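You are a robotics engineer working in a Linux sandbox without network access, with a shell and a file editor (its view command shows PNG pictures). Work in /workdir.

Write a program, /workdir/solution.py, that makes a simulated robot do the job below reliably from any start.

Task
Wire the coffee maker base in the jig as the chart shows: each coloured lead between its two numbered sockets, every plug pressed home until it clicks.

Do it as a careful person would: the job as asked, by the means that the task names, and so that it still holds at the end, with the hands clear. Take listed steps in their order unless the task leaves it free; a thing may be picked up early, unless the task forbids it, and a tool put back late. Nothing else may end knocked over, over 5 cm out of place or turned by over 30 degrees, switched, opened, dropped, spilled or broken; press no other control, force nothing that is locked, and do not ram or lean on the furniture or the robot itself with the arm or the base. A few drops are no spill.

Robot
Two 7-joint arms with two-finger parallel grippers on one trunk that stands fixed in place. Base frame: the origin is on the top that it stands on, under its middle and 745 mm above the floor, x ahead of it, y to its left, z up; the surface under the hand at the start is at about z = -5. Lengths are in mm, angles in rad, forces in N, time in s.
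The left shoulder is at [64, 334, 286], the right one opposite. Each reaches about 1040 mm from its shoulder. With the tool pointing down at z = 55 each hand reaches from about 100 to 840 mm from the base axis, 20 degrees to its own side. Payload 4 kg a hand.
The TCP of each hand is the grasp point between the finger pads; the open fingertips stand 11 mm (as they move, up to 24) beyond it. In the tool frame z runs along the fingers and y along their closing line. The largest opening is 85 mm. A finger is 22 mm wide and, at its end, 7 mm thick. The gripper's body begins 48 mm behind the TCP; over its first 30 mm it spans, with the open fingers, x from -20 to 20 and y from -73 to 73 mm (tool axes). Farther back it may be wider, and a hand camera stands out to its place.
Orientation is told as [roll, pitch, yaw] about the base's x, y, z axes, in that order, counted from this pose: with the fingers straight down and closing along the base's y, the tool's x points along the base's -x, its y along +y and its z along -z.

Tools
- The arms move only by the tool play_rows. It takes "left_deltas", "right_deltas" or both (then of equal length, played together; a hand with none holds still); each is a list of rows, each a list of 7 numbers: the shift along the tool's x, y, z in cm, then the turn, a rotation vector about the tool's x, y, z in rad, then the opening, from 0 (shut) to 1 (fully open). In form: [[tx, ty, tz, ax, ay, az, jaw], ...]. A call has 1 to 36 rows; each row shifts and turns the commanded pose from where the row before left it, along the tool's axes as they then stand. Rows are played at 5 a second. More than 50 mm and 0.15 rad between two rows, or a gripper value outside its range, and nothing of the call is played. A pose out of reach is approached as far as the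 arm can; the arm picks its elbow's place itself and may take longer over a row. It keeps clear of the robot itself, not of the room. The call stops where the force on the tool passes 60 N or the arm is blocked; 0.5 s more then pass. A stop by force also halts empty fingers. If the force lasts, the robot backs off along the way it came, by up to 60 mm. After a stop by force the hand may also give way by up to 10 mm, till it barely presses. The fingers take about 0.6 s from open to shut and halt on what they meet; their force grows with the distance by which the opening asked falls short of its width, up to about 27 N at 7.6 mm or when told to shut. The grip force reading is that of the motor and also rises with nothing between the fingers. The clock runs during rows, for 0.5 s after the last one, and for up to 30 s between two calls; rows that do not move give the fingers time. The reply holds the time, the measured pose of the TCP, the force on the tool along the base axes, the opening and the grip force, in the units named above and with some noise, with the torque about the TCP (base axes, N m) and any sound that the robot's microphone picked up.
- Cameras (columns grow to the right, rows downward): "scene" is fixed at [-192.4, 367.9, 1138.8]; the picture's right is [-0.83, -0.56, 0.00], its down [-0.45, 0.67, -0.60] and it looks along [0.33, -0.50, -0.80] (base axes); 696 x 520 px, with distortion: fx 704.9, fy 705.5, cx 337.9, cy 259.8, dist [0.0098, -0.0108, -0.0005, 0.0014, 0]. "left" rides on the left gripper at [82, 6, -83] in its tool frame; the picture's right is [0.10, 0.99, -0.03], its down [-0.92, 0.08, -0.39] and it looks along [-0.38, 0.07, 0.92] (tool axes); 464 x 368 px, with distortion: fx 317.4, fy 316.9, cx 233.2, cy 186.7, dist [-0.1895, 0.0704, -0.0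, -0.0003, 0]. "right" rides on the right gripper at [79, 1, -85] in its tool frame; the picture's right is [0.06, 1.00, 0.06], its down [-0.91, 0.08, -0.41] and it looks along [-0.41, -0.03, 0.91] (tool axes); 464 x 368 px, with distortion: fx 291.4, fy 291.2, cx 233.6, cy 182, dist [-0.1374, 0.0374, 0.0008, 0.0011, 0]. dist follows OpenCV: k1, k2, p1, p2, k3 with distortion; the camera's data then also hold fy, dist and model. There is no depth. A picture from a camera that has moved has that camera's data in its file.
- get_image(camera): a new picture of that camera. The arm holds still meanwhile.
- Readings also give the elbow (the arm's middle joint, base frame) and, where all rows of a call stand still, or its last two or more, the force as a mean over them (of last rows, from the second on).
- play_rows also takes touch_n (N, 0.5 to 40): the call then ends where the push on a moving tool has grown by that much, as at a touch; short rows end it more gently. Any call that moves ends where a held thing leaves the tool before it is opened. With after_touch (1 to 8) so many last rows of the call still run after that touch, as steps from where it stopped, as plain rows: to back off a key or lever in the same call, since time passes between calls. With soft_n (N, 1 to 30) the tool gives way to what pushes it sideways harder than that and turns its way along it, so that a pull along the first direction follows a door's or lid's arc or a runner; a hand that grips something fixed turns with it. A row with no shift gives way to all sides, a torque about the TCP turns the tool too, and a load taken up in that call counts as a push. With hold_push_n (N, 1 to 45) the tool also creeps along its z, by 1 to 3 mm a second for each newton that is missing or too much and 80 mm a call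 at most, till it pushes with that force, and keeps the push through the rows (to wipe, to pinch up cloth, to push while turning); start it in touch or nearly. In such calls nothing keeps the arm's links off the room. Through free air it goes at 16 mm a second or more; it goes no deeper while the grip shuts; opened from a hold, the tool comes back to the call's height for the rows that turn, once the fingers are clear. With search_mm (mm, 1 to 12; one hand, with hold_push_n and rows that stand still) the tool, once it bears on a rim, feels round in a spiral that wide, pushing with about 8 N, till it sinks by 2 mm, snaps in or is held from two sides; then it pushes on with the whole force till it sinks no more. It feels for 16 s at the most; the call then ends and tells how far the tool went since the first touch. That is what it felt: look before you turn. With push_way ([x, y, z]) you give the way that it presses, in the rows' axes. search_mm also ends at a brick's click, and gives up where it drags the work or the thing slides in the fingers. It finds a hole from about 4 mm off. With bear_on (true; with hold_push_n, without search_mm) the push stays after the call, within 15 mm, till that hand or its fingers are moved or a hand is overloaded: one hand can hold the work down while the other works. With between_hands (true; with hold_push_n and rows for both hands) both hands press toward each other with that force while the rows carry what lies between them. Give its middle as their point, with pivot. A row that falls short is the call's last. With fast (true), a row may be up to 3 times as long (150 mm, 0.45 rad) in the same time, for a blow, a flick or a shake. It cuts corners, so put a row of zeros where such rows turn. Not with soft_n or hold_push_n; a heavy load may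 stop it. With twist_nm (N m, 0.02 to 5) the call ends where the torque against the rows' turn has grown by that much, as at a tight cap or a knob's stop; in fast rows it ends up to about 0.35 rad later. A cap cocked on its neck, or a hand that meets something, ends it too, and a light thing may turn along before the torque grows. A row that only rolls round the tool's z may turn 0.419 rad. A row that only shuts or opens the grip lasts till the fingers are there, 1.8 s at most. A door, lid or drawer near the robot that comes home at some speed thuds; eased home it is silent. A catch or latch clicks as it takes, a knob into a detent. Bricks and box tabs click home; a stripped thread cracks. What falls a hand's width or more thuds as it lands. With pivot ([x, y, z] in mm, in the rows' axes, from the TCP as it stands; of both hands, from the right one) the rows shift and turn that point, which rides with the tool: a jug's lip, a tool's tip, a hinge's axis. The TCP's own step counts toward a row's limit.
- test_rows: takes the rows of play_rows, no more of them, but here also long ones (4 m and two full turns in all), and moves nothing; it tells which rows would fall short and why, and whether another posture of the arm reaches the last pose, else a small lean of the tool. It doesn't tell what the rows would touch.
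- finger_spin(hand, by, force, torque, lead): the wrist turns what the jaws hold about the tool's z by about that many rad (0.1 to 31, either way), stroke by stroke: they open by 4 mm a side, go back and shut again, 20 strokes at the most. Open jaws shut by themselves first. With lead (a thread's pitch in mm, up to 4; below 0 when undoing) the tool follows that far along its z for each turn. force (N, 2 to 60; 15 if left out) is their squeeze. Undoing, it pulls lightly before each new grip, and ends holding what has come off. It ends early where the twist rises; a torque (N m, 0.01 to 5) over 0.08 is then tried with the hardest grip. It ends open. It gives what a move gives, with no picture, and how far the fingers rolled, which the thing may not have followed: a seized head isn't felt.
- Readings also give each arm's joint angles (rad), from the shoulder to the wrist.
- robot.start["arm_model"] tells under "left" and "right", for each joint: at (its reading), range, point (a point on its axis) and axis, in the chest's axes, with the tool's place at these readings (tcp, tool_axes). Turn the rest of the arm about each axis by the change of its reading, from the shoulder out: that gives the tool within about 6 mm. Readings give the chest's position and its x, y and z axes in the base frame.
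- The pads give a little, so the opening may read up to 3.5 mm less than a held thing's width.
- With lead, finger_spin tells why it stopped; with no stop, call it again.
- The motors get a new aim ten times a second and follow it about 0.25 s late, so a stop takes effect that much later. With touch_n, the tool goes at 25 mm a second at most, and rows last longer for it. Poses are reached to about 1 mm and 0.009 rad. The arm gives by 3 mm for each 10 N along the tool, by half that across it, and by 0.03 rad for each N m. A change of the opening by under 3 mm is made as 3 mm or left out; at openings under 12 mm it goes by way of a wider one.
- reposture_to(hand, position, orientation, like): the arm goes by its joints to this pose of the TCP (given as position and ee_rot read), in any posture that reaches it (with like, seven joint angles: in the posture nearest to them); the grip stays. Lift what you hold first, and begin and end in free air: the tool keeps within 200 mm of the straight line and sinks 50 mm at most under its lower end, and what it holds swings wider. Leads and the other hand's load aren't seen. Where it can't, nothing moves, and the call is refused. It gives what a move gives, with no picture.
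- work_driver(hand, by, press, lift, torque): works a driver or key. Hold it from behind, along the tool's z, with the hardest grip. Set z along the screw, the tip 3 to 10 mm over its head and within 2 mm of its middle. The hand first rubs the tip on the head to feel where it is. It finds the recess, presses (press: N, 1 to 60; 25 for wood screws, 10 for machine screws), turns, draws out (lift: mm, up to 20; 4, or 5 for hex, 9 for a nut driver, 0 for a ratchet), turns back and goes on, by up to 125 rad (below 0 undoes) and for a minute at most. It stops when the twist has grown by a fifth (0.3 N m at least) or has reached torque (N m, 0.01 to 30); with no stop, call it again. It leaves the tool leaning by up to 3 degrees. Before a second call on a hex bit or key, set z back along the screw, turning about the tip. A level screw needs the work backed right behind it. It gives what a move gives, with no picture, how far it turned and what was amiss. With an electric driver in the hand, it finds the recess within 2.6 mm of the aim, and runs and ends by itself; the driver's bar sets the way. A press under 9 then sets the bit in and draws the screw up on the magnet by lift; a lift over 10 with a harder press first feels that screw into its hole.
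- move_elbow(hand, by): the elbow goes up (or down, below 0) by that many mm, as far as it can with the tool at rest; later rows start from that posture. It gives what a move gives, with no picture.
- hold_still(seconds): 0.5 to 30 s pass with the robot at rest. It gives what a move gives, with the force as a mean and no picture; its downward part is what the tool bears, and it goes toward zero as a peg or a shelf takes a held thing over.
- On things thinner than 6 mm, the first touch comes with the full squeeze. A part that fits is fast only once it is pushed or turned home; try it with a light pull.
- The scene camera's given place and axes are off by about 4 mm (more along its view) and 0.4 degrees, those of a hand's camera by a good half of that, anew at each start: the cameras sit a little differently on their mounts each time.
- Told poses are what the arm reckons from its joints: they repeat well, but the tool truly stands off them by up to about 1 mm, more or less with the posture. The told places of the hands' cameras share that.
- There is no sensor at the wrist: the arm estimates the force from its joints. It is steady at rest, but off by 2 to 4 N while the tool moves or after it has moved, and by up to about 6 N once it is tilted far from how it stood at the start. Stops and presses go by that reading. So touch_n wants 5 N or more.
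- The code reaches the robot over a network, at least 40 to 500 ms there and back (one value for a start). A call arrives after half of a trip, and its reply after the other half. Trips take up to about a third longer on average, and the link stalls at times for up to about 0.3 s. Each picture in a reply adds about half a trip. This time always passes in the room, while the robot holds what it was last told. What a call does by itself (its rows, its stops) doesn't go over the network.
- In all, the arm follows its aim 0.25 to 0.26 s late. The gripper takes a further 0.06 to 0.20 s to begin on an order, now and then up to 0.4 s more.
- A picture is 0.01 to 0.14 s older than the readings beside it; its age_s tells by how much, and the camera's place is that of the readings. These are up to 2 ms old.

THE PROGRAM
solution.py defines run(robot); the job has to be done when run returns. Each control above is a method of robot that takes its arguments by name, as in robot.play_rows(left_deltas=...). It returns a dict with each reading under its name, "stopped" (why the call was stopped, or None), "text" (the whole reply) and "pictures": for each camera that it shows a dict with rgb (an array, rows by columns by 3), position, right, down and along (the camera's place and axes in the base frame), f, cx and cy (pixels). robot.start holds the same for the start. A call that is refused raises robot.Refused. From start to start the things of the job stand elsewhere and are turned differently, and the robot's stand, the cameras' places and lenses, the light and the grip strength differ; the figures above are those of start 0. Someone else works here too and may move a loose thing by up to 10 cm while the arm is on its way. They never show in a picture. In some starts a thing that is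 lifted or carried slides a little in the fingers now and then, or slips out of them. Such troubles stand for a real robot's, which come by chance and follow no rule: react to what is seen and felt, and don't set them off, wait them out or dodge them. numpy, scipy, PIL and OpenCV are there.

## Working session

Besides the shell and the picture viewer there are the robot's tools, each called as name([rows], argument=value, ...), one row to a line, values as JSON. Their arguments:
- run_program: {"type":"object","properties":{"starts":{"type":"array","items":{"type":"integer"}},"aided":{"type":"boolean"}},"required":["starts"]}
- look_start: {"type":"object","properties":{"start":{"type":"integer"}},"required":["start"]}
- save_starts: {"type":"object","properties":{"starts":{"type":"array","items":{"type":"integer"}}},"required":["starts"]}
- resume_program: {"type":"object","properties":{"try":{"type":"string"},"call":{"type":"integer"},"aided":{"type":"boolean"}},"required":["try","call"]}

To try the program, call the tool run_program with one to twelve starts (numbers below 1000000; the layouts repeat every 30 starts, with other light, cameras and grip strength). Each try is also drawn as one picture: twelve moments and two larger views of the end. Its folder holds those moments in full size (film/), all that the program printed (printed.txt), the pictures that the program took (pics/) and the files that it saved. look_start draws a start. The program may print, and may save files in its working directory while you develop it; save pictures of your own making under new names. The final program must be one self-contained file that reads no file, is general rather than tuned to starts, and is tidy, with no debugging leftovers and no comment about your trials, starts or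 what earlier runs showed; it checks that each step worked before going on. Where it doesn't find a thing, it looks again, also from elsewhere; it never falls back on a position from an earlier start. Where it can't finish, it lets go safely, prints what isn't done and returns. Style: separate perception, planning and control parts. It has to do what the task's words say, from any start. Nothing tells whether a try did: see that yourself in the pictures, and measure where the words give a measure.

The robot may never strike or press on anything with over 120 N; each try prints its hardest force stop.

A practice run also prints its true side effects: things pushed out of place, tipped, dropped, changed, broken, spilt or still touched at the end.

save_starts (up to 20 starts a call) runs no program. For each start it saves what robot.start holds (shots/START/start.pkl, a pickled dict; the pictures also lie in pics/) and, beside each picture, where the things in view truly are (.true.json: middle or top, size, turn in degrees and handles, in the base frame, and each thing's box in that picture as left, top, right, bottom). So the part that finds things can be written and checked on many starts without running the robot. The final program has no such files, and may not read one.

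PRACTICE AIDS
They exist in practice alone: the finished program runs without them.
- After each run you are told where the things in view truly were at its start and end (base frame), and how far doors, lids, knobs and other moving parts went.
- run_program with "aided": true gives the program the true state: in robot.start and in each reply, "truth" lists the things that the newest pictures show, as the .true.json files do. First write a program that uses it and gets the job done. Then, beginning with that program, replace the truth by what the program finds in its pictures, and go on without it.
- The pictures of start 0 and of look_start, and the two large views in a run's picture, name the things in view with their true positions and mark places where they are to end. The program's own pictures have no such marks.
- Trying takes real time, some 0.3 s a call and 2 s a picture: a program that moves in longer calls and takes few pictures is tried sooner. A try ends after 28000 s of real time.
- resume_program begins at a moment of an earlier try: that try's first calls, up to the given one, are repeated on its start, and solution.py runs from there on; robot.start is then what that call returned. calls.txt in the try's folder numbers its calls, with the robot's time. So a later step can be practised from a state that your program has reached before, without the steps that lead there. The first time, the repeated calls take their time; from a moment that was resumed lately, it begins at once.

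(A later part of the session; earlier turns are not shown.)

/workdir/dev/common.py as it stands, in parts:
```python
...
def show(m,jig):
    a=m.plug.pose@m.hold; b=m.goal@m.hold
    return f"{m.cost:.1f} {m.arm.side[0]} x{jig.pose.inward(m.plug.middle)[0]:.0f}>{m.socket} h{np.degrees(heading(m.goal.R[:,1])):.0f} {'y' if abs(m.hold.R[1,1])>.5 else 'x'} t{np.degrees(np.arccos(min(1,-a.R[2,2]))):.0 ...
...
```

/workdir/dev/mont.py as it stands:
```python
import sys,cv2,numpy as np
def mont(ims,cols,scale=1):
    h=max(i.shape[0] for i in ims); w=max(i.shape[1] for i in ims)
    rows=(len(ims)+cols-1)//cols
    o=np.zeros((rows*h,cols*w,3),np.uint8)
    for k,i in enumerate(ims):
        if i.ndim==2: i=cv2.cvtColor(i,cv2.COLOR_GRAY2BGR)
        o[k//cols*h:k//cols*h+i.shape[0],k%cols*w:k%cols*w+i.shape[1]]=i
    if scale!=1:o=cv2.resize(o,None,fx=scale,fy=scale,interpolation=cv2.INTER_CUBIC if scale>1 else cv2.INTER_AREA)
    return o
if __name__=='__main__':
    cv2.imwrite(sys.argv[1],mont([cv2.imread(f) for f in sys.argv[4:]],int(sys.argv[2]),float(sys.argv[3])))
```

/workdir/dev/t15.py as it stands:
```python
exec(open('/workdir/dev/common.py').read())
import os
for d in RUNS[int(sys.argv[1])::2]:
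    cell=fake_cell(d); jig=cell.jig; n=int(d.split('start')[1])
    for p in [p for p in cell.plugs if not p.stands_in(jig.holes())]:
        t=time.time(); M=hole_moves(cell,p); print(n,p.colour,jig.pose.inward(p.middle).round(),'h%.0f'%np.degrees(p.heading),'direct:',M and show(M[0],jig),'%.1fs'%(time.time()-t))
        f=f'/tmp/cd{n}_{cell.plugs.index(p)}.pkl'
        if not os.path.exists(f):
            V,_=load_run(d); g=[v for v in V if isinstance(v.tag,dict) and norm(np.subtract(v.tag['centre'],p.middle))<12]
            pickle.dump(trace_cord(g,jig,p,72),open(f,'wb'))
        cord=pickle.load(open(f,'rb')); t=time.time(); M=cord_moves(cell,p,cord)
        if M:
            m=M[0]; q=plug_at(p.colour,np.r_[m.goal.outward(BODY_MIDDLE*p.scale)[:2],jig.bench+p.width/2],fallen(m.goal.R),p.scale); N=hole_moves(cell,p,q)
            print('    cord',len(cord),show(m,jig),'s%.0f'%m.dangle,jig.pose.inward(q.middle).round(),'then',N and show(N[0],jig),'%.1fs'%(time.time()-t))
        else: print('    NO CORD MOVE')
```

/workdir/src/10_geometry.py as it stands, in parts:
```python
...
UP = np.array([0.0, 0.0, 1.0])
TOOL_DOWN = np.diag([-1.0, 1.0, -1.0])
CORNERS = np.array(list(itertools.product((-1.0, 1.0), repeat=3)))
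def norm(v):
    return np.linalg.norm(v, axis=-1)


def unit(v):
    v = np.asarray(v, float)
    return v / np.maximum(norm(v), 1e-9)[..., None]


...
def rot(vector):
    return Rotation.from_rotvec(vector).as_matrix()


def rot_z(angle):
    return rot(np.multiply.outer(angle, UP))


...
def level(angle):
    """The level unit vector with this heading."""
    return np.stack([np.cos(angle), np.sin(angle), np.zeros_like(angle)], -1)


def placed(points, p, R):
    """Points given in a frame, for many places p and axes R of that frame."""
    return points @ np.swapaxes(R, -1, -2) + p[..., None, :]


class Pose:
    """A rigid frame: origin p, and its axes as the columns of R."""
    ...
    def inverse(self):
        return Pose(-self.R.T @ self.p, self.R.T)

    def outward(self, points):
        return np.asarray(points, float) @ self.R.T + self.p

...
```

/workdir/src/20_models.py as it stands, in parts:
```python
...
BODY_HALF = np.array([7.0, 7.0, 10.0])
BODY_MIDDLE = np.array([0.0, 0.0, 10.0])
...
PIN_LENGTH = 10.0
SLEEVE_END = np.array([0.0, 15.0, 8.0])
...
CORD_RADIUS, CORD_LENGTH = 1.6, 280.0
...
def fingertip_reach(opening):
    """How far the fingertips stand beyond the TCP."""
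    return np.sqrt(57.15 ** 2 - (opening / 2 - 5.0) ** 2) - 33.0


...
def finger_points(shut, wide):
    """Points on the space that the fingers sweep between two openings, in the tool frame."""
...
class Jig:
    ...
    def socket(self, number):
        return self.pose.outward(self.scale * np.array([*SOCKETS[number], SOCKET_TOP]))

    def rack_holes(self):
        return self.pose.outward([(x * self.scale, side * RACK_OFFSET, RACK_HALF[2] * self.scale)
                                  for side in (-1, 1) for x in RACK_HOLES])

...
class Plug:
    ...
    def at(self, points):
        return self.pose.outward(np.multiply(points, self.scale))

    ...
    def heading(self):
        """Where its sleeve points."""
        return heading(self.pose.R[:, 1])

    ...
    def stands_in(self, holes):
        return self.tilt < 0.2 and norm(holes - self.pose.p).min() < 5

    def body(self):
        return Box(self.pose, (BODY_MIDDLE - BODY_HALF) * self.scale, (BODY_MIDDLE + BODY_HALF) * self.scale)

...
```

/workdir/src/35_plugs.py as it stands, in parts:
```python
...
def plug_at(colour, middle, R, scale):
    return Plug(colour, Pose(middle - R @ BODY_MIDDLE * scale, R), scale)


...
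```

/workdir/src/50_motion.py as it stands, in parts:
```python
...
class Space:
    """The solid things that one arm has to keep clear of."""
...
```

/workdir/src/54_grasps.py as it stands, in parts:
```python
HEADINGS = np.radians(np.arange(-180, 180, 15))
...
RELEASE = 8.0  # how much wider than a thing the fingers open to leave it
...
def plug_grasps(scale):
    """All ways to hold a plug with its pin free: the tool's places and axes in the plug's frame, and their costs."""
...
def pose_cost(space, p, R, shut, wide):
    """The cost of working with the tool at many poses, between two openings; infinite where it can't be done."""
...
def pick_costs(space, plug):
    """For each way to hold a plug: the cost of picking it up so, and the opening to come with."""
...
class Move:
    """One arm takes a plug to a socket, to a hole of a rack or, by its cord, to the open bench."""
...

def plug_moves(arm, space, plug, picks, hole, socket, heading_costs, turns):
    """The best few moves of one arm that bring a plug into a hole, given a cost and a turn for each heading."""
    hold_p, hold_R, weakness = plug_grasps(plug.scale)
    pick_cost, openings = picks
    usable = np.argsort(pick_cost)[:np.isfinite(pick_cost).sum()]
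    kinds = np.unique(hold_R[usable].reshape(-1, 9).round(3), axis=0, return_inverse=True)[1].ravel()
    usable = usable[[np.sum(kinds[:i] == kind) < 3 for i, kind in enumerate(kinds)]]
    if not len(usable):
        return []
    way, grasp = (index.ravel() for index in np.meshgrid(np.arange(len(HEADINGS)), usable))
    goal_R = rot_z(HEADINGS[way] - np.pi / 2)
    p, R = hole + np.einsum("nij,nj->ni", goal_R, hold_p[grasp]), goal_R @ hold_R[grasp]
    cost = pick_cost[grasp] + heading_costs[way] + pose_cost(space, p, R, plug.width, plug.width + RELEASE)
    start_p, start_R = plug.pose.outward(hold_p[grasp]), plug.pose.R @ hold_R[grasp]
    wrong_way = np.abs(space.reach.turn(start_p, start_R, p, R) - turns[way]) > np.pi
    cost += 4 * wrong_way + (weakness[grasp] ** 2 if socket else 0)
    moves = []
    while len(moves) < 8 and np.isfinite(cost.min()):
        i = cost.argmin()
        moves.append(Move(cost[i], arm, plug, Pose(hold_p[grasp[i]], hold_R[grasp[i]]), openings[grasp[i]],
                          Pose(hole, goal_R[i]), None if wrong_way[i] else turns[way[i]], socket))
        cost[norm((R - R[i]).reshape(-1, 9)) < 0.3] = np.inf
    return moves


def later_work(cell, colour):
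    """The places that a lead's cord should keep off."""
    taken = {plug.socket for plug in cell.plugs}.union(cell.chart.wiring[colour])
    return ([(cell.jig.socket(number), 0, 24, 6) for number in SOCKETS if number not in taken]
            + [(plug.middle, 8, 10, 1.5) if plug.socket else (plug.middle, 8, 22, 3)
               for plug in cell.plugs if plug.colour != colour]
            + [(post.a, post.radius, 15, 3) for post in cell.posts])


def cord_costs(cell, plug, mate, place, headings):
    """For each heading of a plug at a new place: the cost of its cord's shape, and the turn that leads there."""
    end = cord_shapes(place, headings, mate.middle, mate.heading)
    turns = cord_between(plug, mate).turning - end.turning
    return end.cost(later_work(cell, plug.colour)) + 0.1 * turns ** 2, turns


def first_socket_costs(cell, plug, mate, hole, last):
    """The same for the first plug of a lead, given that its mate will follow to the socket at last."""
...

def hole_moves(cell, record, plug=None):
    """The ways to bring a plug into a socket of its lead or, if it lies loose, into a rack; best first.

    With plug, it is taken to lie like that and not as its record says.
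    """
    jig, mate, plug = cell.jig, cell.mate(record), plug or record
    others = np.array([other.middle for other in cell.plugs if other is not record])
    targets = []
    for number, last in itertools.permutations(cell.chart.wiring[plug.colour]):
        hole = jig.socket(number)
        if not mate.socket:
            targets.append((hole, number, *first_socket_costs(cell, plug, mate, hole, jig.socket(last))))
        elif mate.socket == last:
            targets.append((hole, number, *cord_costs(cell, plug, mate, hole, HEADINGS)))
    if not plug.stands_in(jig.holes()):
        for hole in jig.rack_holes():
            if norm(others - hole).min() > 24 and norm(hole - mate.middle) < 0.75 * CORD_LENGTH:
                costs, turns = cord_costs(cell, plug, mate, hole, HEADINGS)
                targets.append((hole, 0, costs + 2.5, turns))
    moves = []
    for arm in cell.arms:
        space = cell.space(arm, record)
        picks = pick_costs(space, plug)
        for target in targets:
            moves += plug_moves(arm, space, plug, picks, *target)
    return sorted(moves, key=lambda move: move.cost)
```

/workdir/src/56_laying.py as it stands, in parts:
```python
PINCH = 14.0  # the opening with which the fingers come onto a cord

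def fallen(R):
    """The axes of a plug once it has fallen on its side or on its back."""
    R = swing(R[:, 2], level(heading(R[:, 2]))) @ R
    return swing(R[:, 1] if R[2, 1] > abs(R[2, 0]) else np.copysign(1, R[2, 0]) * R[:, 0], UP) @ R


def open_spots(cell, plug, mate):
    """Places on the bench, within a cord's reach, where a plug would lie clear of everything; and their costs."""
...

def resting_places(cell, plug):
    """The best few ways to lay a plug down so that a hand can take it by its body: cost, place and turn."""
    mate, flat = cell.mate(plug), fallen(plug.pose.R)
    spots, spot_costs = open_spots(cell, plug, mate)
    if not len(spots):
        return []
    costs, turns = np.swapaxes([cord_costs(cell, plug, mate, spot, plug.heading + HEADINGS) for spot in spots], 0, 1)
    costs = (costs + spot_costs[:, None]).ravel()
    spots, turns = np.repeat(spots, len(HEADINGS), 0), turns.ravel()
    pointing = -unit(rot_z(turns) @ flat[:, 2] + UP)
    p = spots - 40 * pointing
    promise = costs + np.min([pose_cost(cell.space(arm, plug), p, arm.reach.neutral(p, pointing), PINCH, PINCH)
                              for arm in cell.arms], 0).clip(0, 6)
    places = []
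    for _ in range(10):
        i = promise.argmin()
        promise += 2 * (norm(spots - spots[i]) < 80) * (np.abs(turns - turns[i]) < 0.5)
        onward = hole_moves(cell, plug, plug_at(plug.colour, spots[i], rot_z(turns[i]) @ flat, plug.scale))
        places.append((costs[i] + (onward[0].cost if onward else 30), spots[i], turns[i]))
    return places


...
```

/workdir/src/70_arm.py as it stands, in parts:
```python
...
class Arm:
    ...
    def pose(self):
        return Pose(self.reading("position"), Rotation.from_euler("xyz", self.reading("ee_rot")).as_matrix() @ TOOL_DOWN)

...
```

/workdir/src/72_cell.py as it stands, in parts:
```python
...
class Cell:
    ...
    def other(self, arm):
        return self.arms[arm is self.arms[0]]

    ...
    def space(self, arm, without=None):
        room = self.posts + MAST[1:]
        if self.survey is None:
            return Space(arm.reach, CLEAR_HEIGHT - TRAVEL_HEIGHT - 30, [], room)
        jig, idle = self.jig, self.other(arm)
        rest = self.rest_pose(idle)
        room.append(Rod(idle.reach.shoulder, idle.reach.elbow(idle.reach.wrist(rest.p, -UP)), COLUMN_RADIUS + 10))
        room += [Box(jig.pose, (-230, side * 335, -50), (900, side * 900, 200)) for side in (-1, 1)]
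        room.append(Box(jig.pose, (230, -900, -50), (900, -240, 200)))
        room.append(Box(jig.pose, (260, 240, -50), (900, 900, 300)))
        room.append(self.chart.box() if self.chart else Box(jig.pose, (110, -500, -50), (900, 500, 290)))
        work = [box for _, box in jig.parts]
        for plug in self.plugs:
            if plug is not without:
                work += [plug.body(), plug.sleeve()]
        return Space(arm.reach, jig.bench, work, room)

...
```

View /workdir/dev/m1.png

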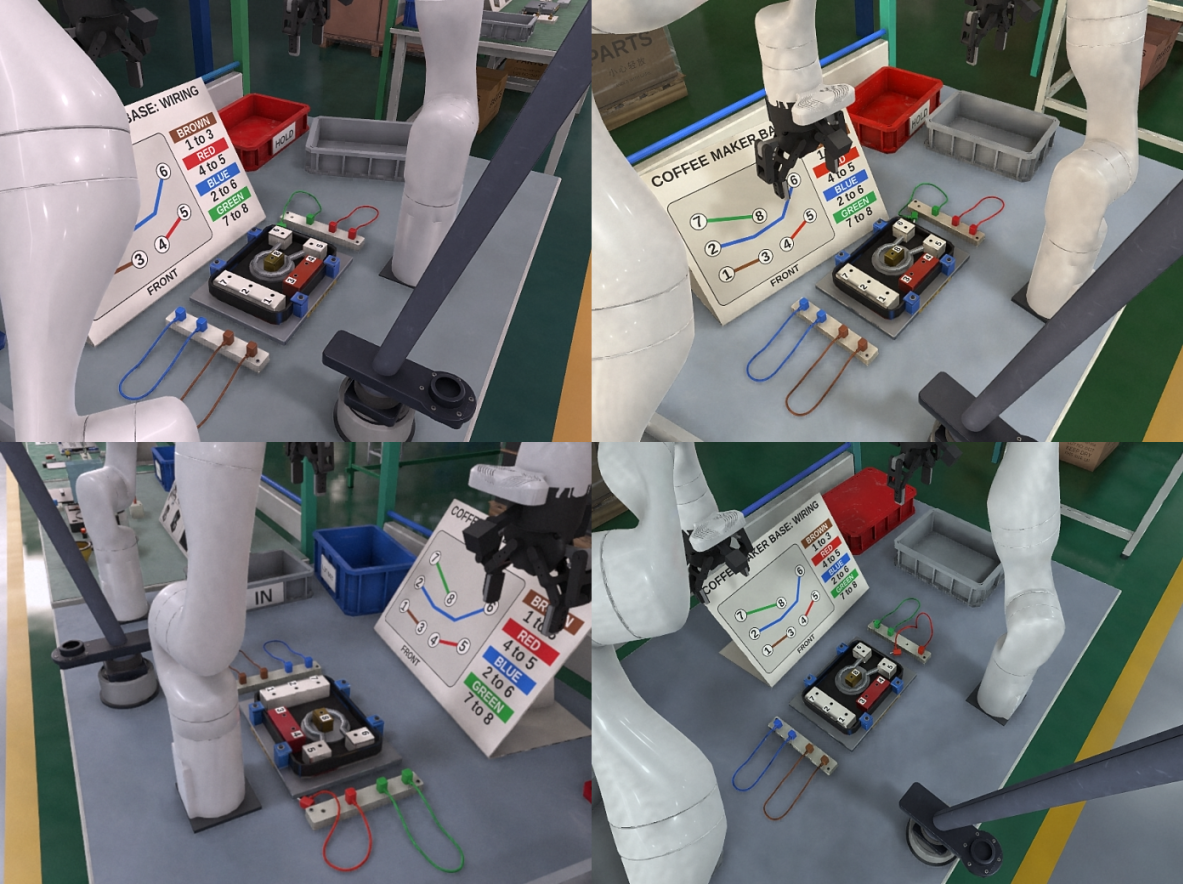

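```bash
cd /workdir; python3 - <<'E'
def sub(f,a,b,n=1):
    s=open(f).read(); assert a in s,(f,a); open(f,'w').write(s.replace(a,b,n))
sub('src/72_cell.py','(900, side * 900, 200))','(900, side * 900, 125))')
sub('src/72_cell.py','(900, -240, 200))','(900, -240, 125))')
sub('src/56_laying.py','PINCH = 14.0','PINCH = 13.0')
sub('dev/t15.py','p,72)','p,130)')
E
rm /tmp/cd*.pkl; export OMP_NUM_THREADS=1; python3 dev/t15.py 0 > /tmp/a 2>&1 & python3 dev/t15.py 1 > /tmp/b 2>&1; wait; cat /tmp/a /tmp/b
```

```text
2 red [ -25. -141.   17.] h7 direct: 6.3 l x-25>5 h-75 y t24/10 turn-82 5.3s
    cord 33 19.6 l x-25>0 h7 y t17/17 turn0.0 s92 [-175.  -75.    7.] then 9.7 r x-175>0 h-30 y t40/50 turn-31 25.7s
30 brown [-88. 156.  26.] h122 direct: 2.3 l x-88>3 h150 x t4/0 turn28 6.9s
    cord 33 17.5 l x-88>0 h-118 x t0/0 turn120 s8 [-150.  100.    7.] then 13.1 l x-150>0 h30 x t30/60 turn-286 26.5s
30 brown [-14. 147.  16.] h133 direct: [] 2.8s
    cord 33 12.8 l x-14>0 h103 x t0/0 turn-30 s21 [-50. 225.   7.] then 8.3 r x-50>0 h45 y t40/50 turn-58 25.8s
36 red [  -9. -145.   11.] h-123 direct: [] 3.2s
    cord 33 23.3 r x-9>0 h147 y t17/17 turn-90 s100 [-175. -275.    7.] then 13.0 l x-175>5 h-60 y t40/50 turn156 19.2s
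38 red [ -80. -145.    8.] h22 direct: [] 2.7s
    NO CORD MOVE
40 red [ -18. -145.    8.] h-46 direct: [] 2.9s
    cord 33 17.3 l x-18>0 h44 x t0/0 turn90 s16 [-175. -150.    7.] then 10.1 r x-175>0 h-75 y t50/40 turn-119 22.3s
42 brown [-17. 142.   9.] h95 direct: [] 2.7s
    cord 33 17.8 r x-17>0 h65 x t17/17 turn-30 s24 [-50. 275.   7.] then 12.5 l x-50>1 h-180 y t50/40 turn115 21.6s
48 blue [ 71. 156.  26.] h42 direct: 4.2 l x71>0 h30 x t2/0 turn-12 5.2s
    cord 33 14.6 r x71>0 h-33 x t0/0 turn-75 s8 [ 75. 250.   7.] then 9.9 r x75>0 h-60 x t40/50 turn-5 25.6s
35 green [  74. -140.    9.] h-68 direct: [] 3.2s
    cord 33 27.5 r x74>0 h157 x t17/17 turn-135 s112 [  50. -300.    7.] then 12.9 r x50>0 h30 y t50/40 turn232 18.8s
37 green [  62. -148.    8.] h39 direct: [] 3.0s
    cord 33 17.4 r x62>0 h-51 y t0/0 turn-90 s96 [ 175. -175.    7.] then 9.2 r x175>0 h15 y t50/40 turn66 21.5s
39 red [ -50. -116.   18.] h-118 direct: [] 2.8s
    cord 33 17.4 l x-50>0 h-178 x t0/0 turn-60 s8 [-125.  -25.    7.] then 10.8 r x-125>0 h-120 y t40/50 turn58 22.5s
41 blue [ 32. 145.  19.] h-119 direct: 7.2 l x32>0 h135 y t5/30 turn-106 4.5s
    cord 33 15.3 l x32>0 h-179 y t0/0 turn-60 s48 [175. 125.   7.] then 8.7 r x175>0 h90 y t40/50 turn-82 27.4s
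41 green [  22. -156.   27.] h-40 direct: 5.4 l x22>8 h30 x t3/0 turn70 5.4s
    cord 33 13.6 r x22>0 h-55 x t0/0 turn-15 s8 [175. -25.   7.] then 10.5 r x175>0 h-30 x t50/40 turn164 27.8s
47 blue [ 75. 143.   9.] h138 direct: [] 2.3s
    cord 33 16.2 r x75>0 h-72 x t0/0 turn-210 s20 [175. 250.   7.] then 9.3 l x175>0 h105 y t60/30 turn-183 25.8s
49 red [ -25. -150.    9.] h87 direct: [] 2.9s
    cord 33 17.4 l x-25>0 h177 x t0/0 turn90 s40 [-150.  -25.    7.] then 10.5 r x-150>0 h-150 y t40/50 turn33 22.8s
```

```bash
cd /workdir; python3 - <<'E'
def sub(f,a,b,n=1):
    s=open(f).read(); assert a in s,(f,a); open(f,'w').write(s.replace(a,b,n))
s=open('src/54_grasps.py').read()
a=s.index('def plug_moves'); b=s.index('def later_work'); c=s.index('def hole_moves')
s=s[:a]+s[b:c]+'''def hole_targets(cell, plug):
    """Where a plug could go: its lead's free sockets and, if it lies loose, the racks' free holes.

    For each hole and heading: the plug's place and axes, the socket's number, the cost, and the turn on the way.
    """
    jig, mate = cell.jig, cell.mate(plug)
    others = np.array([other.middle for other in cell.plugs if other is not plug])
    targets = []
    for number, last in itertools.permutations(cell.chart.wiring[plug.colour]):
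        hole = jig.socket(number)
        if not mate.socket:
            targets.append((hole, number, *first_socket_costs(cell, plug, mate, hole, jig.socket(last))))
        elif mate.socket == last:
            targets.append((hole, number, *cord_costs(cell, plug, mate, hole, HEADINGS)))
    if not plug.stands_in(jig.holes()):
        for hole in jig.rack_holes():
            if norm(others - hole).min() > 24 and norm(hole - mate.middle) < 0.75 * CORD_LENGTH:
                costs, turns = cord_costs(cell, plug, mate, hole, HEADINGS)
                targets.append((hole, 0, costs + 2.5, turns))
    holes, sockets, costs, turns = zip(*targets)
    return (np.repeat(holes, len(HEADINGS), 0), rot_z(np.tile(HEADINGS, len(holes)) - np.pi / 2),
            np.repeat(sockets, len(HEADINGS)), np.ravel(costs), np.ravel(turns))


def best_of_each_kind(costs, R, count):
    """The indices of the few cheapest usable grasps for each way to turn the tool."""
    usable = np.argsort(costs)[:np.isfinite(costs).sum()]
    kinds = np.unique(R[usable].reshape(-1, 9).round(3), axis=0, return_inverse=True)[1].ravel()
    return usable[np.array([np.sum(kinds[:i] == kind) < count for i, kind in enumerate(kinds)], bool)]


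def put_costs(space, plug, targets, grasps):
    """The tool's places and axes, and the costs, for bringing a plug to each target (columns) in each grasp (rows)."""
    holes, goal_R, sockets, costs, _ = targets
    hold_p, hold_R, weakness = (part[grasps] for part in plug_grasps(plug.scale))
    p, R = holes + np.einsum("tij,gj->gti", goal_R, hold_p), goal_R @ hold_R[:, None]
    cost = pose_cost(space, p.reshape(-1, 3), R.reshape(-1, 3, 3), plug.width, plug.width + RELEASE)
    return p, R, cost.reshape(p.shape[:2]) + costs + np.outer(weakness ** 2, sockets > 0)


def hole_moves(cell, plug):
    """The ways to bring a plug into a hole; best first."""
    targets = holes, goal_R, sockets, _, turns = hole_targets(cell, plug)
    hold_p, hold_R, _ = plug_grasps(plug.scale)
    moves = []
    for arm in cell.arms:
        space = cell.space(arm, plug)
        pick_cost, openings = pick_costs(space, plug)
        grasps = best_of_each_kind(pick_cost, hold_R, 3)
        p, R, cost = put_costs(space, plug, targets, grasps)
        turned = space.reach.turn(plug.pose.outward(hold_p[grasps, None]), plug.pose.R @ hold_R[grasps, None], p, R)
        wrong_way = np.abs(turned - turns) > np.pi
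        cost += pick_cost[grasps, None] + 4 * wrong_way
        for _ in range(16):
            best = row, target = np.unravel_index(cost.argmin(), cost.shape) if cost.size else (0, 0)
            if cost.size and np.isfinite(cost[best]):
                grasp = grasps[row]
                moves.append(Move(cost[best], arm, plug, Pose(hold_p[grasp], hold_R[grasp]), openings[grasp],
                                  Pose(holes[target], goal_R[target]), None if wrong_way[best] else turns[target],
                                  int(sockets[target])))
                cost[(norm(norm(R - R[best])) < 0.3) & (norm(holes - holes[target]) < 1)] = np.inf
    return sorted(moves, key=lambda move: move.cost)


'''
s=s.replace('''        for _ in range(16):
            best = row, target = np.unravel_index(cost.argmin(), cost.shape) if cost.size else (0, 0)
            if cost.size and np.isfinite(cost[best]):
                grasp''','''        for _ in range(16):
            if np.isfinite(cost).any():
                best = row, target = np.unravel_index(cost.argmin(), cost.shape)
                grasp''')
open('src/54_grasps.py','w').write(s)
s=open('src/56_laying.py').read()
s=s[:s.index('def resting_places')]+'''def onward_costs(cell, plug, spots, turns):
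    """The cost of bringing a plug into a hole once it lies at each of these spots, turned by so much."""
    targets, flat = hole_targets(cell, plug), fallen(plug.pose.R)
    hold_p, hold_R, weakness = plug_grasps(plug.scale)
    p, R = (hold_p - BODY_MIDDLE * plug.scale) @ flat.T, flat @ hold_R
    height = placed(finger_points(plug.width, plug.width), p, R)[..., 2].min(-1) + plug.width / 2
    halfway = (height > 1.8) & (R[:, 2, 2] < -0.45) & (hold_R[:, 2, 2] < -0.45)
    grasps = best_of_each_kind(np.where(halfway, weakness, np.inf), R, 1)
    to_turn = targets[-1] - turns[:, None]
    best = np.full(len(spots), 25.0)
    for arm in cell.arms:
        space = cell.space(arm, plug)
        for grasp, end_p, end_R, put in zip(grasps, *put_costs(space, plug, targets, grasps)):
            if np.isfinite(put).any():
                start_p, start_R = spots + rot_z(turns) @ p[grasp], rot_z(turns) @ R[grasp]
                wrong_way = np.abs(space.reach.turn(start_p[:, None], start_R[:, None], end_p, end_R) - to_turn) > np.pi
                best = np.minimum(best, pose_cost(space, start_p, start_R, plug.width, 2 * plug.width)
                                  + (put + 0.1 * to_turn ** 2 + 4 * wrong_way).min(1))
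    return best


def resting_places(cell, plug):
    """The best ways to lay a plug down so that a hand can take it by its body: cost, place and turn."""
    mate = cell.mate(plug)
    spots, spot_costs = open_spots(cell, plug, mate)
    if not len(spots):
        return []
    costs, turns = np.swapaxes([cord_costs(cell, plug, mate, spot, plug.heading + HEADINGS) for spot in spots], 0, 1)
    onward = onward_costs(cell, plug, np.repeat(spots, len(HEADINGS), 0), turns.ravel()).reshape(turns.shape)
    costs += spot_costs[:, None] + ndimage.convolve1d(onward, (0.12, 0.76, 0.12), mode="wrap")
    places, rank = [], costs.copy()
    for _ in range(30):
        best = spot, _ = np.unravel_index(rank.argmin(), rank.shape)
        places.append((costs[best], spots[spot], turns[best]))
        rank += 0.7 * (norm(spots - spots[spot]) < 60)[:, None] * (np.abs(turns - turns[best]) < 0.4)
        rank[best] = np.inf
    return places


def cord_grasps(plug, cord):
    """Ways to pinch a cord, given as points from its plug on: the tool's places and axes, costs and lengths of cord."""
    line = np.r_[plug.at(SLEEVE_END + np.outer((-8, -4, 0, 4), (0, 1, 0))), cord[2:]]
    lengths = np.cumsum(np.r_[-8, norm(np.diff(line, axis=0))])
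    leans = [(rot((0, pitch, 0)) @ rot((roll, 0, 0)), abs(roll))
             for pitch, roll in itertools.product((0, -0.25, 0.25, -0.5, 0.5), repeat=2)]
    grasps = []
    for i in range(3, max(4, len(line) - 2), 2):
        stretch = line[i - 3:i + 4]
        along = unit(stretch[-1] - stretch[0])
        crooked = np.ptp(stretch @ level(heading(along) + np.pi / 2))
        for flip, (lean, awry), (depth, risk) in itertools.product((0, np.pi), leans, ((7, 0), (4.5, 0.4), (2.5, 1.5))):
            R = rot_z(heading(along) + flip) @ TOOL_DOWN @ lean
            grasps.append((line[i] - R[:, 2] * (fingertip_reach(PINCH) - depth), R,
                           awry + risk + lengths[i] / 15 + crooked / 4 + along[2] ** 2, lengths[i]))
    return tuple(map(np.array, zip(*grasps)))


def cord_moves(cell, plug, cord):
    """The ways to take a plug by its cord and lay it on the open bench; best first."""
    grasps, places, moves = cord_grasps(plug, cord), resting_places(cell, plug), []
    lowest = plug.at(np.r_[BODY_MIDDLE + CORNERS * BODY_HALF, [-PIN_LENGTH * UP]])[:, 2].min()
    for arm in cell.arms:
        space = cell.space(arm, plug)
        beside_plug = Space(space.reach, space.bench, space.work + [plug.body()], space.room)
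        pick_cost = grasps[2] + pose_cost(beside_plug, *grasps[:2], 0, PINCH)
        chosen = np.argsort(pick_cost)[:min(150, np.isfinite(pick_cost).sum())]
        p, R, _, lengths = (part[chosen] for part in grasps)
        for place_cost, spot, turn in places:
            middle = np.r_[spot[:2], plug.middle[2] - lowest + space.bench + 1]
            end_p, end_R = (p - plug.middle) @ rot_z(turn).T + middle, rot_z(turn) @ R
            lifts = np.maximum(0, space.bench + 4 - placed(finger_points(0, PINCH), end_p, end_R)[..., 2].min(-1))
            cost = place_cost + pick_cost[chosen] + pose_cost(space, end_p + lifts[:, None] * UP, end_R, 0, PINCH)
            cost[np.abs(space.reach.turn(p, R, end_p, end_R) - turn) > np.pi] = np.inf
            for i in np.argsort(cost)[:min(3, np.isfinite(cost).sum())]:
                goal = plug_at(plug.colour, middle + lifts[i] * UP, rot_z(turn) @ plug.pose.R, plug.scale).pose
                moves.append(Move(cost[i], arm, plug, plug.pose.inverse() @ Pose(p[i], R[i]), PINCH, goal, turn,
                                  dangle=lengths[i]))
    return sorted(moves, key=lambda move: move.cost)


'''
s=s.replace('[:40]','[:50]')
open('src/56_laying.py','w').write(s)
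sub('dev/t15.py','N=hole_moves(cell,p,q)','txt=show(m,jig); o=p.pose; p.pose=q.pose; N=hole_moves(cell,p); N=N and show(N[0],jig); p.pose=o')
sub('dev/t15.py',"show(m,jig),'s%.0f'","txt,'s%.0f'")
sub('dev/t15.py',"'then',N and show(N[0],jig)","'then',N")
E
export OMP_NUM_THREADS=1; python3 dev/t15.py 0 > /tmp/a 2>&1 & python3 dev/t15.py 1 > /tmp/b 2>&1; wait; cat /tmp/a /tmp/b | grep -v "direct: \[" 
```

```text
Traceback (most recent call last):
  File "/workdir/dev/t15.py", line 6, in <module>
    t=time.time(); M=hole_moves(cell,p); print(n,p.colour,jig.pose.inward(p.middle).round(),'h%.0f'%np.degrees(p.heading),'direct:',M and show(M[0],jig),'%.1fs'%(time.time()-t))
                     ~~~~~~~~~~^^^^^^^^
  File "/workdir/src/54_grasps.py", line 159, in hole_moves
    turned = space.reach.turn(plug.pose.outward(hold_p[grasps, None]), plug.pose.R @ hold_R[grasps, None], p, R)
  File "/workdir/src/50_motion.py", line 42, in turn
    ends = [heading(self.wrist(p, R[..., 2]) - self.shoulder) - self.spin(p, R)
                                                                ~~~~~~~~~^^^^^^
  File "/workdir/src/50_motion.py", line 37, in spin
    local = np.swapaxes(self.neutral(p, R[..., 2]), -1, -2) @ R
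                        ~~~~~~~~~~~~^^^^^^^^^^^^^^
  File "/workdir/src/50_motion.py", line 34, in neutral
    return swing(-UP, pointing) @ rot_z(heading(self.wrist(p, pointing) - self.shoulder) + np.pi) @ TOOL_DOWN
           ~~~~~^^^^^^^^^^^^^^^
  File "/workdir/src/10_geometry.py", line 39, in swing
    return rot(unit(axis) * np.asarray(angle)[..., None])
  File "/workdir/src/10_geometry.py", line 24, in rot
    return Rotation.from_rotvec(vector).as_matrix()
           ~~~~~~~~~~~~~~~~~~~~^^^^^^^^
  File "scipy/spatial/transform/_rotation.pyx", line 1280, in scipy.spatial.transform._rotation.Rotation.from_rotvec
ValueError: Expected `rot_vec` to have shape (3,) or (N, 3), got (25, 1, 3)
Traceback (most recent call last):
  File "/workdir/dev/t15.py", line 6, in <module>
    t=time.time(); M=hole_moves(cell,p); print(n,p.colour,jig.pose.inward(p.middle).round(),'h%.0f'%np.degrees(p.heading),'direct:',M and show(M[0],jig),'%.1fs'%(time.time()-t))
                     ~~~~~~~~~~^^^^^^^^
  File "/workdir/src/54_grasps.py", line 159, in hole_moves
    turned = space.reach.turn(plug.pose.outward(hold_p[grasps, None]), plug.pose.R @ hold_R[grasps, None], p, R)
  File "/workdir/src/50_motion.py", line 42, in turn
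    ends = [heading(self.wrist(p, R[..., 2]) - self.shoulder) - self.spin(p, R)
                                                                ~~~~~~~~~^^^^^^
  File "/workdir/src/50_motion.py", line 37, in spin
    local = np.swapaxes(self.neutral(p, R[..., 2]), -1, -2) @ R
                        ~~~~~~~~~~~~^^^^^^^^^^^^^^
  File "/workdir/src/50_motion.py", line 34, in neutral
    return swing(-UP, pointing) @ rot_z(heading(self.wrist(p, pointing) - self.shoulder) + np.pi) @ TOOL_DOWN
           ~~~~~^^^^^^^^^^^^^^^
  File "/workdir/src/10_geometry.py", line 39, in swing
    return rot(unit(axis) * np.asarray(angle)[..., None])
  File "/workdir/src/10_geometry.py", line 24, in rot
    return Rotation.from_rotvec(vector).as_matrix()
           ~~~~~~~~~~~~~~~~~~~~^^^^^^^^
  File "scipy/spatial/transform/_rotation.pyx", line 1280, in scipy.spatial.transform._rotation.Rotation.from_rotvec
ValueError: Expected `rot_vec` to have shape (3,) or (N, 3), got (0, 1, 3)
```

```bash
cd /workdir; cat > dev/ed.py <<'E'
def sub(f,a,b,n=1):
    import glob
    if '/' not in f: f=glob.glob(f'/workdir/src/{f}*')[0]
    s=open(f).read(); assert a in s,(f,a); open(f,'w').write(s.replace(a,b,n))
def cut(f,a,b,new):
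    """replace from a up to (not including) b; b None = to the end"""
    import glob
    if '/' not in f: f=glob.glob(f'/workdir/src/{f}*')[0]
    s=open(f).read(); i=s.index(a); j=s.index(b,i+1) if b else len(s); open(f,'w').write(s[:i]+new+s[j:])
E
python3 - <<'E'
exec(open('/workdir/dev/ed.py').read())
sub('10','''    return Rotation.from_rotvec(vector).as_matrix()
''','''    """The rotation matrices of any array of rotation vectors."""
    cross, angle = np.cross(np.eye(3), unit(vector)[..., None, :]), norm(vector)[..., None, None]
    return np.eye(3) + np.sin(angle) * cross + (1 - np.cos(angle)) * cross @ cross
''')
E
export OMP_NUM_THREADS=1; python3 -c "
exec(open('/workdir/dev/common.py').read())
v=np.random.randn(5,3); print(np.abs(rot(v)-Rotation.from_rotvec(v).as_matrix()).max(), rot((0,0,0)).shape)"; python3 dev/t15.py 0 > /tmp/a 2>&1 & python3 dev/t15.py 1 > /tmp/b 2>&1; wait; cat /tmp/a /tmp/b | tail -32 | cut -c1-130
```

```text
2.220446049250313e-16 (3, 3)
2 red [ -25. -141.   17.] h7 direct: 6.3 l x-25>5 h-75 y t24/10 turn-82 5.0s
    cord 33 20.9 r x-25>0 h-8 y t20/20 turn-15 s84 [-175. -125.    7.] then 11.8 l x-175>0 h165 y t40/50 turn-181 5.9s
30 brown [-88. 156.  26.] h122 direct: 2.3 l x-88>3 h150 x t4/0 turn28 8.3s
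    cord 33 15.1 l x-88>0 h107 x t0/0 turn-15 s12 [-100.  225.    7.] then 9.9 l x-100>0 h30 x t40/50 turn-150 6.7s
30 brown [-14. 147.  16.] h133 direct: [] 2.4s
    cord 33 12.1 l x-14>0 h88 x t0/0 turn-45 s21 [-50. 225.   7.] then 8.3 r x-50>0 h45 y t40/50 turn-43 6.8s
36 red [  -9. -145.   11.] h-123 direct: [] 3.0s
    cord 33 13.7 r x-9>0 h177 y t14/14 turn-60 s28 [ 125. -225.    7.] then 8.7 r x125>0 h-75 y t50/40 turn111 5.7s
38 red [ -80. -145.    8.] h22 direct: [] 2.5s
    NO CORD MOVE
40 red [ -18. -145.    8.] h-46 direct: [] 2.9s
    cord 33 16.3 r x-18>0 h-106 x t0/0 turn-60 s20 [ 125. -150.    7.] then 12.8 r x125>0 h-120 y t30/60 turn-14 6.1s
42 brown [-17. 142.   9.] h95 direct: [] 2.8s
    cord 33 14.0 l x-17>0 h80 x t14/14 turn-15 s20 [-75. 250.   7.] then 8.5 r x-75>0 h60 y t60/30 turn-20 6.5s
48 blue [ 71. 156.  26.] h42 direct: 4.2 l x71>0 h30 x t2/0 turn-12 6.9s
    cord 33 12.2 l x71>0 h57 x t0/0 turn15 s5 [ 75. 250.   7.] then 11.0 r x75>0 h-60 x t40/50 turn-195 7.1s
35 green [  74. -140.    9.] h-68 direct: [] 2.9s
    cord 33 15.8 r x74>0 h-128 x t0/0 turn-60 s28 [ 100. -225.    7.] then 11.0 l x100>0 h30 y t40/50 turn157 5.4s
37 green [  62. -148.    8.] h39 direct: [] 2.3s
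    cord 33 20.4 r x62>0 h-66 y t0/0 turn-105 s92 [ 175. -225.    7.] then 9.5 r x175>0 h15 y t50/40 turn81 4.3s
39 red [ -50. -116.   18.] h-118 direct: [] 2.6s
    cord 33 18.8 l x-50>0 h-178 x t14/14 turn-60 s12 [-125.  -25.    7.] then 10.8 r x-125>0 h-120 y t40/50 turn58 5.1s
41 blue [ 32. 145.  19.] h-119 direct: 7.2 l x32>0 h135 y t5/30 turn-106 5.8s
    cord 33 14.9 l x32>0 h-164 y t0/0 turn-45 s44 [175. 150.   7.] then 8.1 r x175>0 h120 y t60/30 turn-67 8.0s
41 green [  22. -156.   27.] h-40 direct: 5.4 l x22>8 h30 x t3/0 turn70 6.9s
    cord 33 11.0 r x22>0 h-70 x t0/0 turn-30 s12 [150. -75.   7.] then 9.1 r x150>0 h-120 x t40/50 turn69 7.4s
47 blue [ 75. 143.   9.] h138 direct: [] 2.3s
    cord 33 14.6 r x75>0 h108 x t14/14 turn-30 s20 [-175.  225.    7.] then 9.7 l x-175>0 h150 y t60/30 turn42 8.0s
49 red [ -25. -150.    9.] h87 direct: [] 3.1s
    cord 33 17.1 l x-25>0 h177 x t14/14 turn90 s44 [-150.  -25.    7.] then 10.5 r x-150>0 h-150 y t40/50 turn33 6.4s
```

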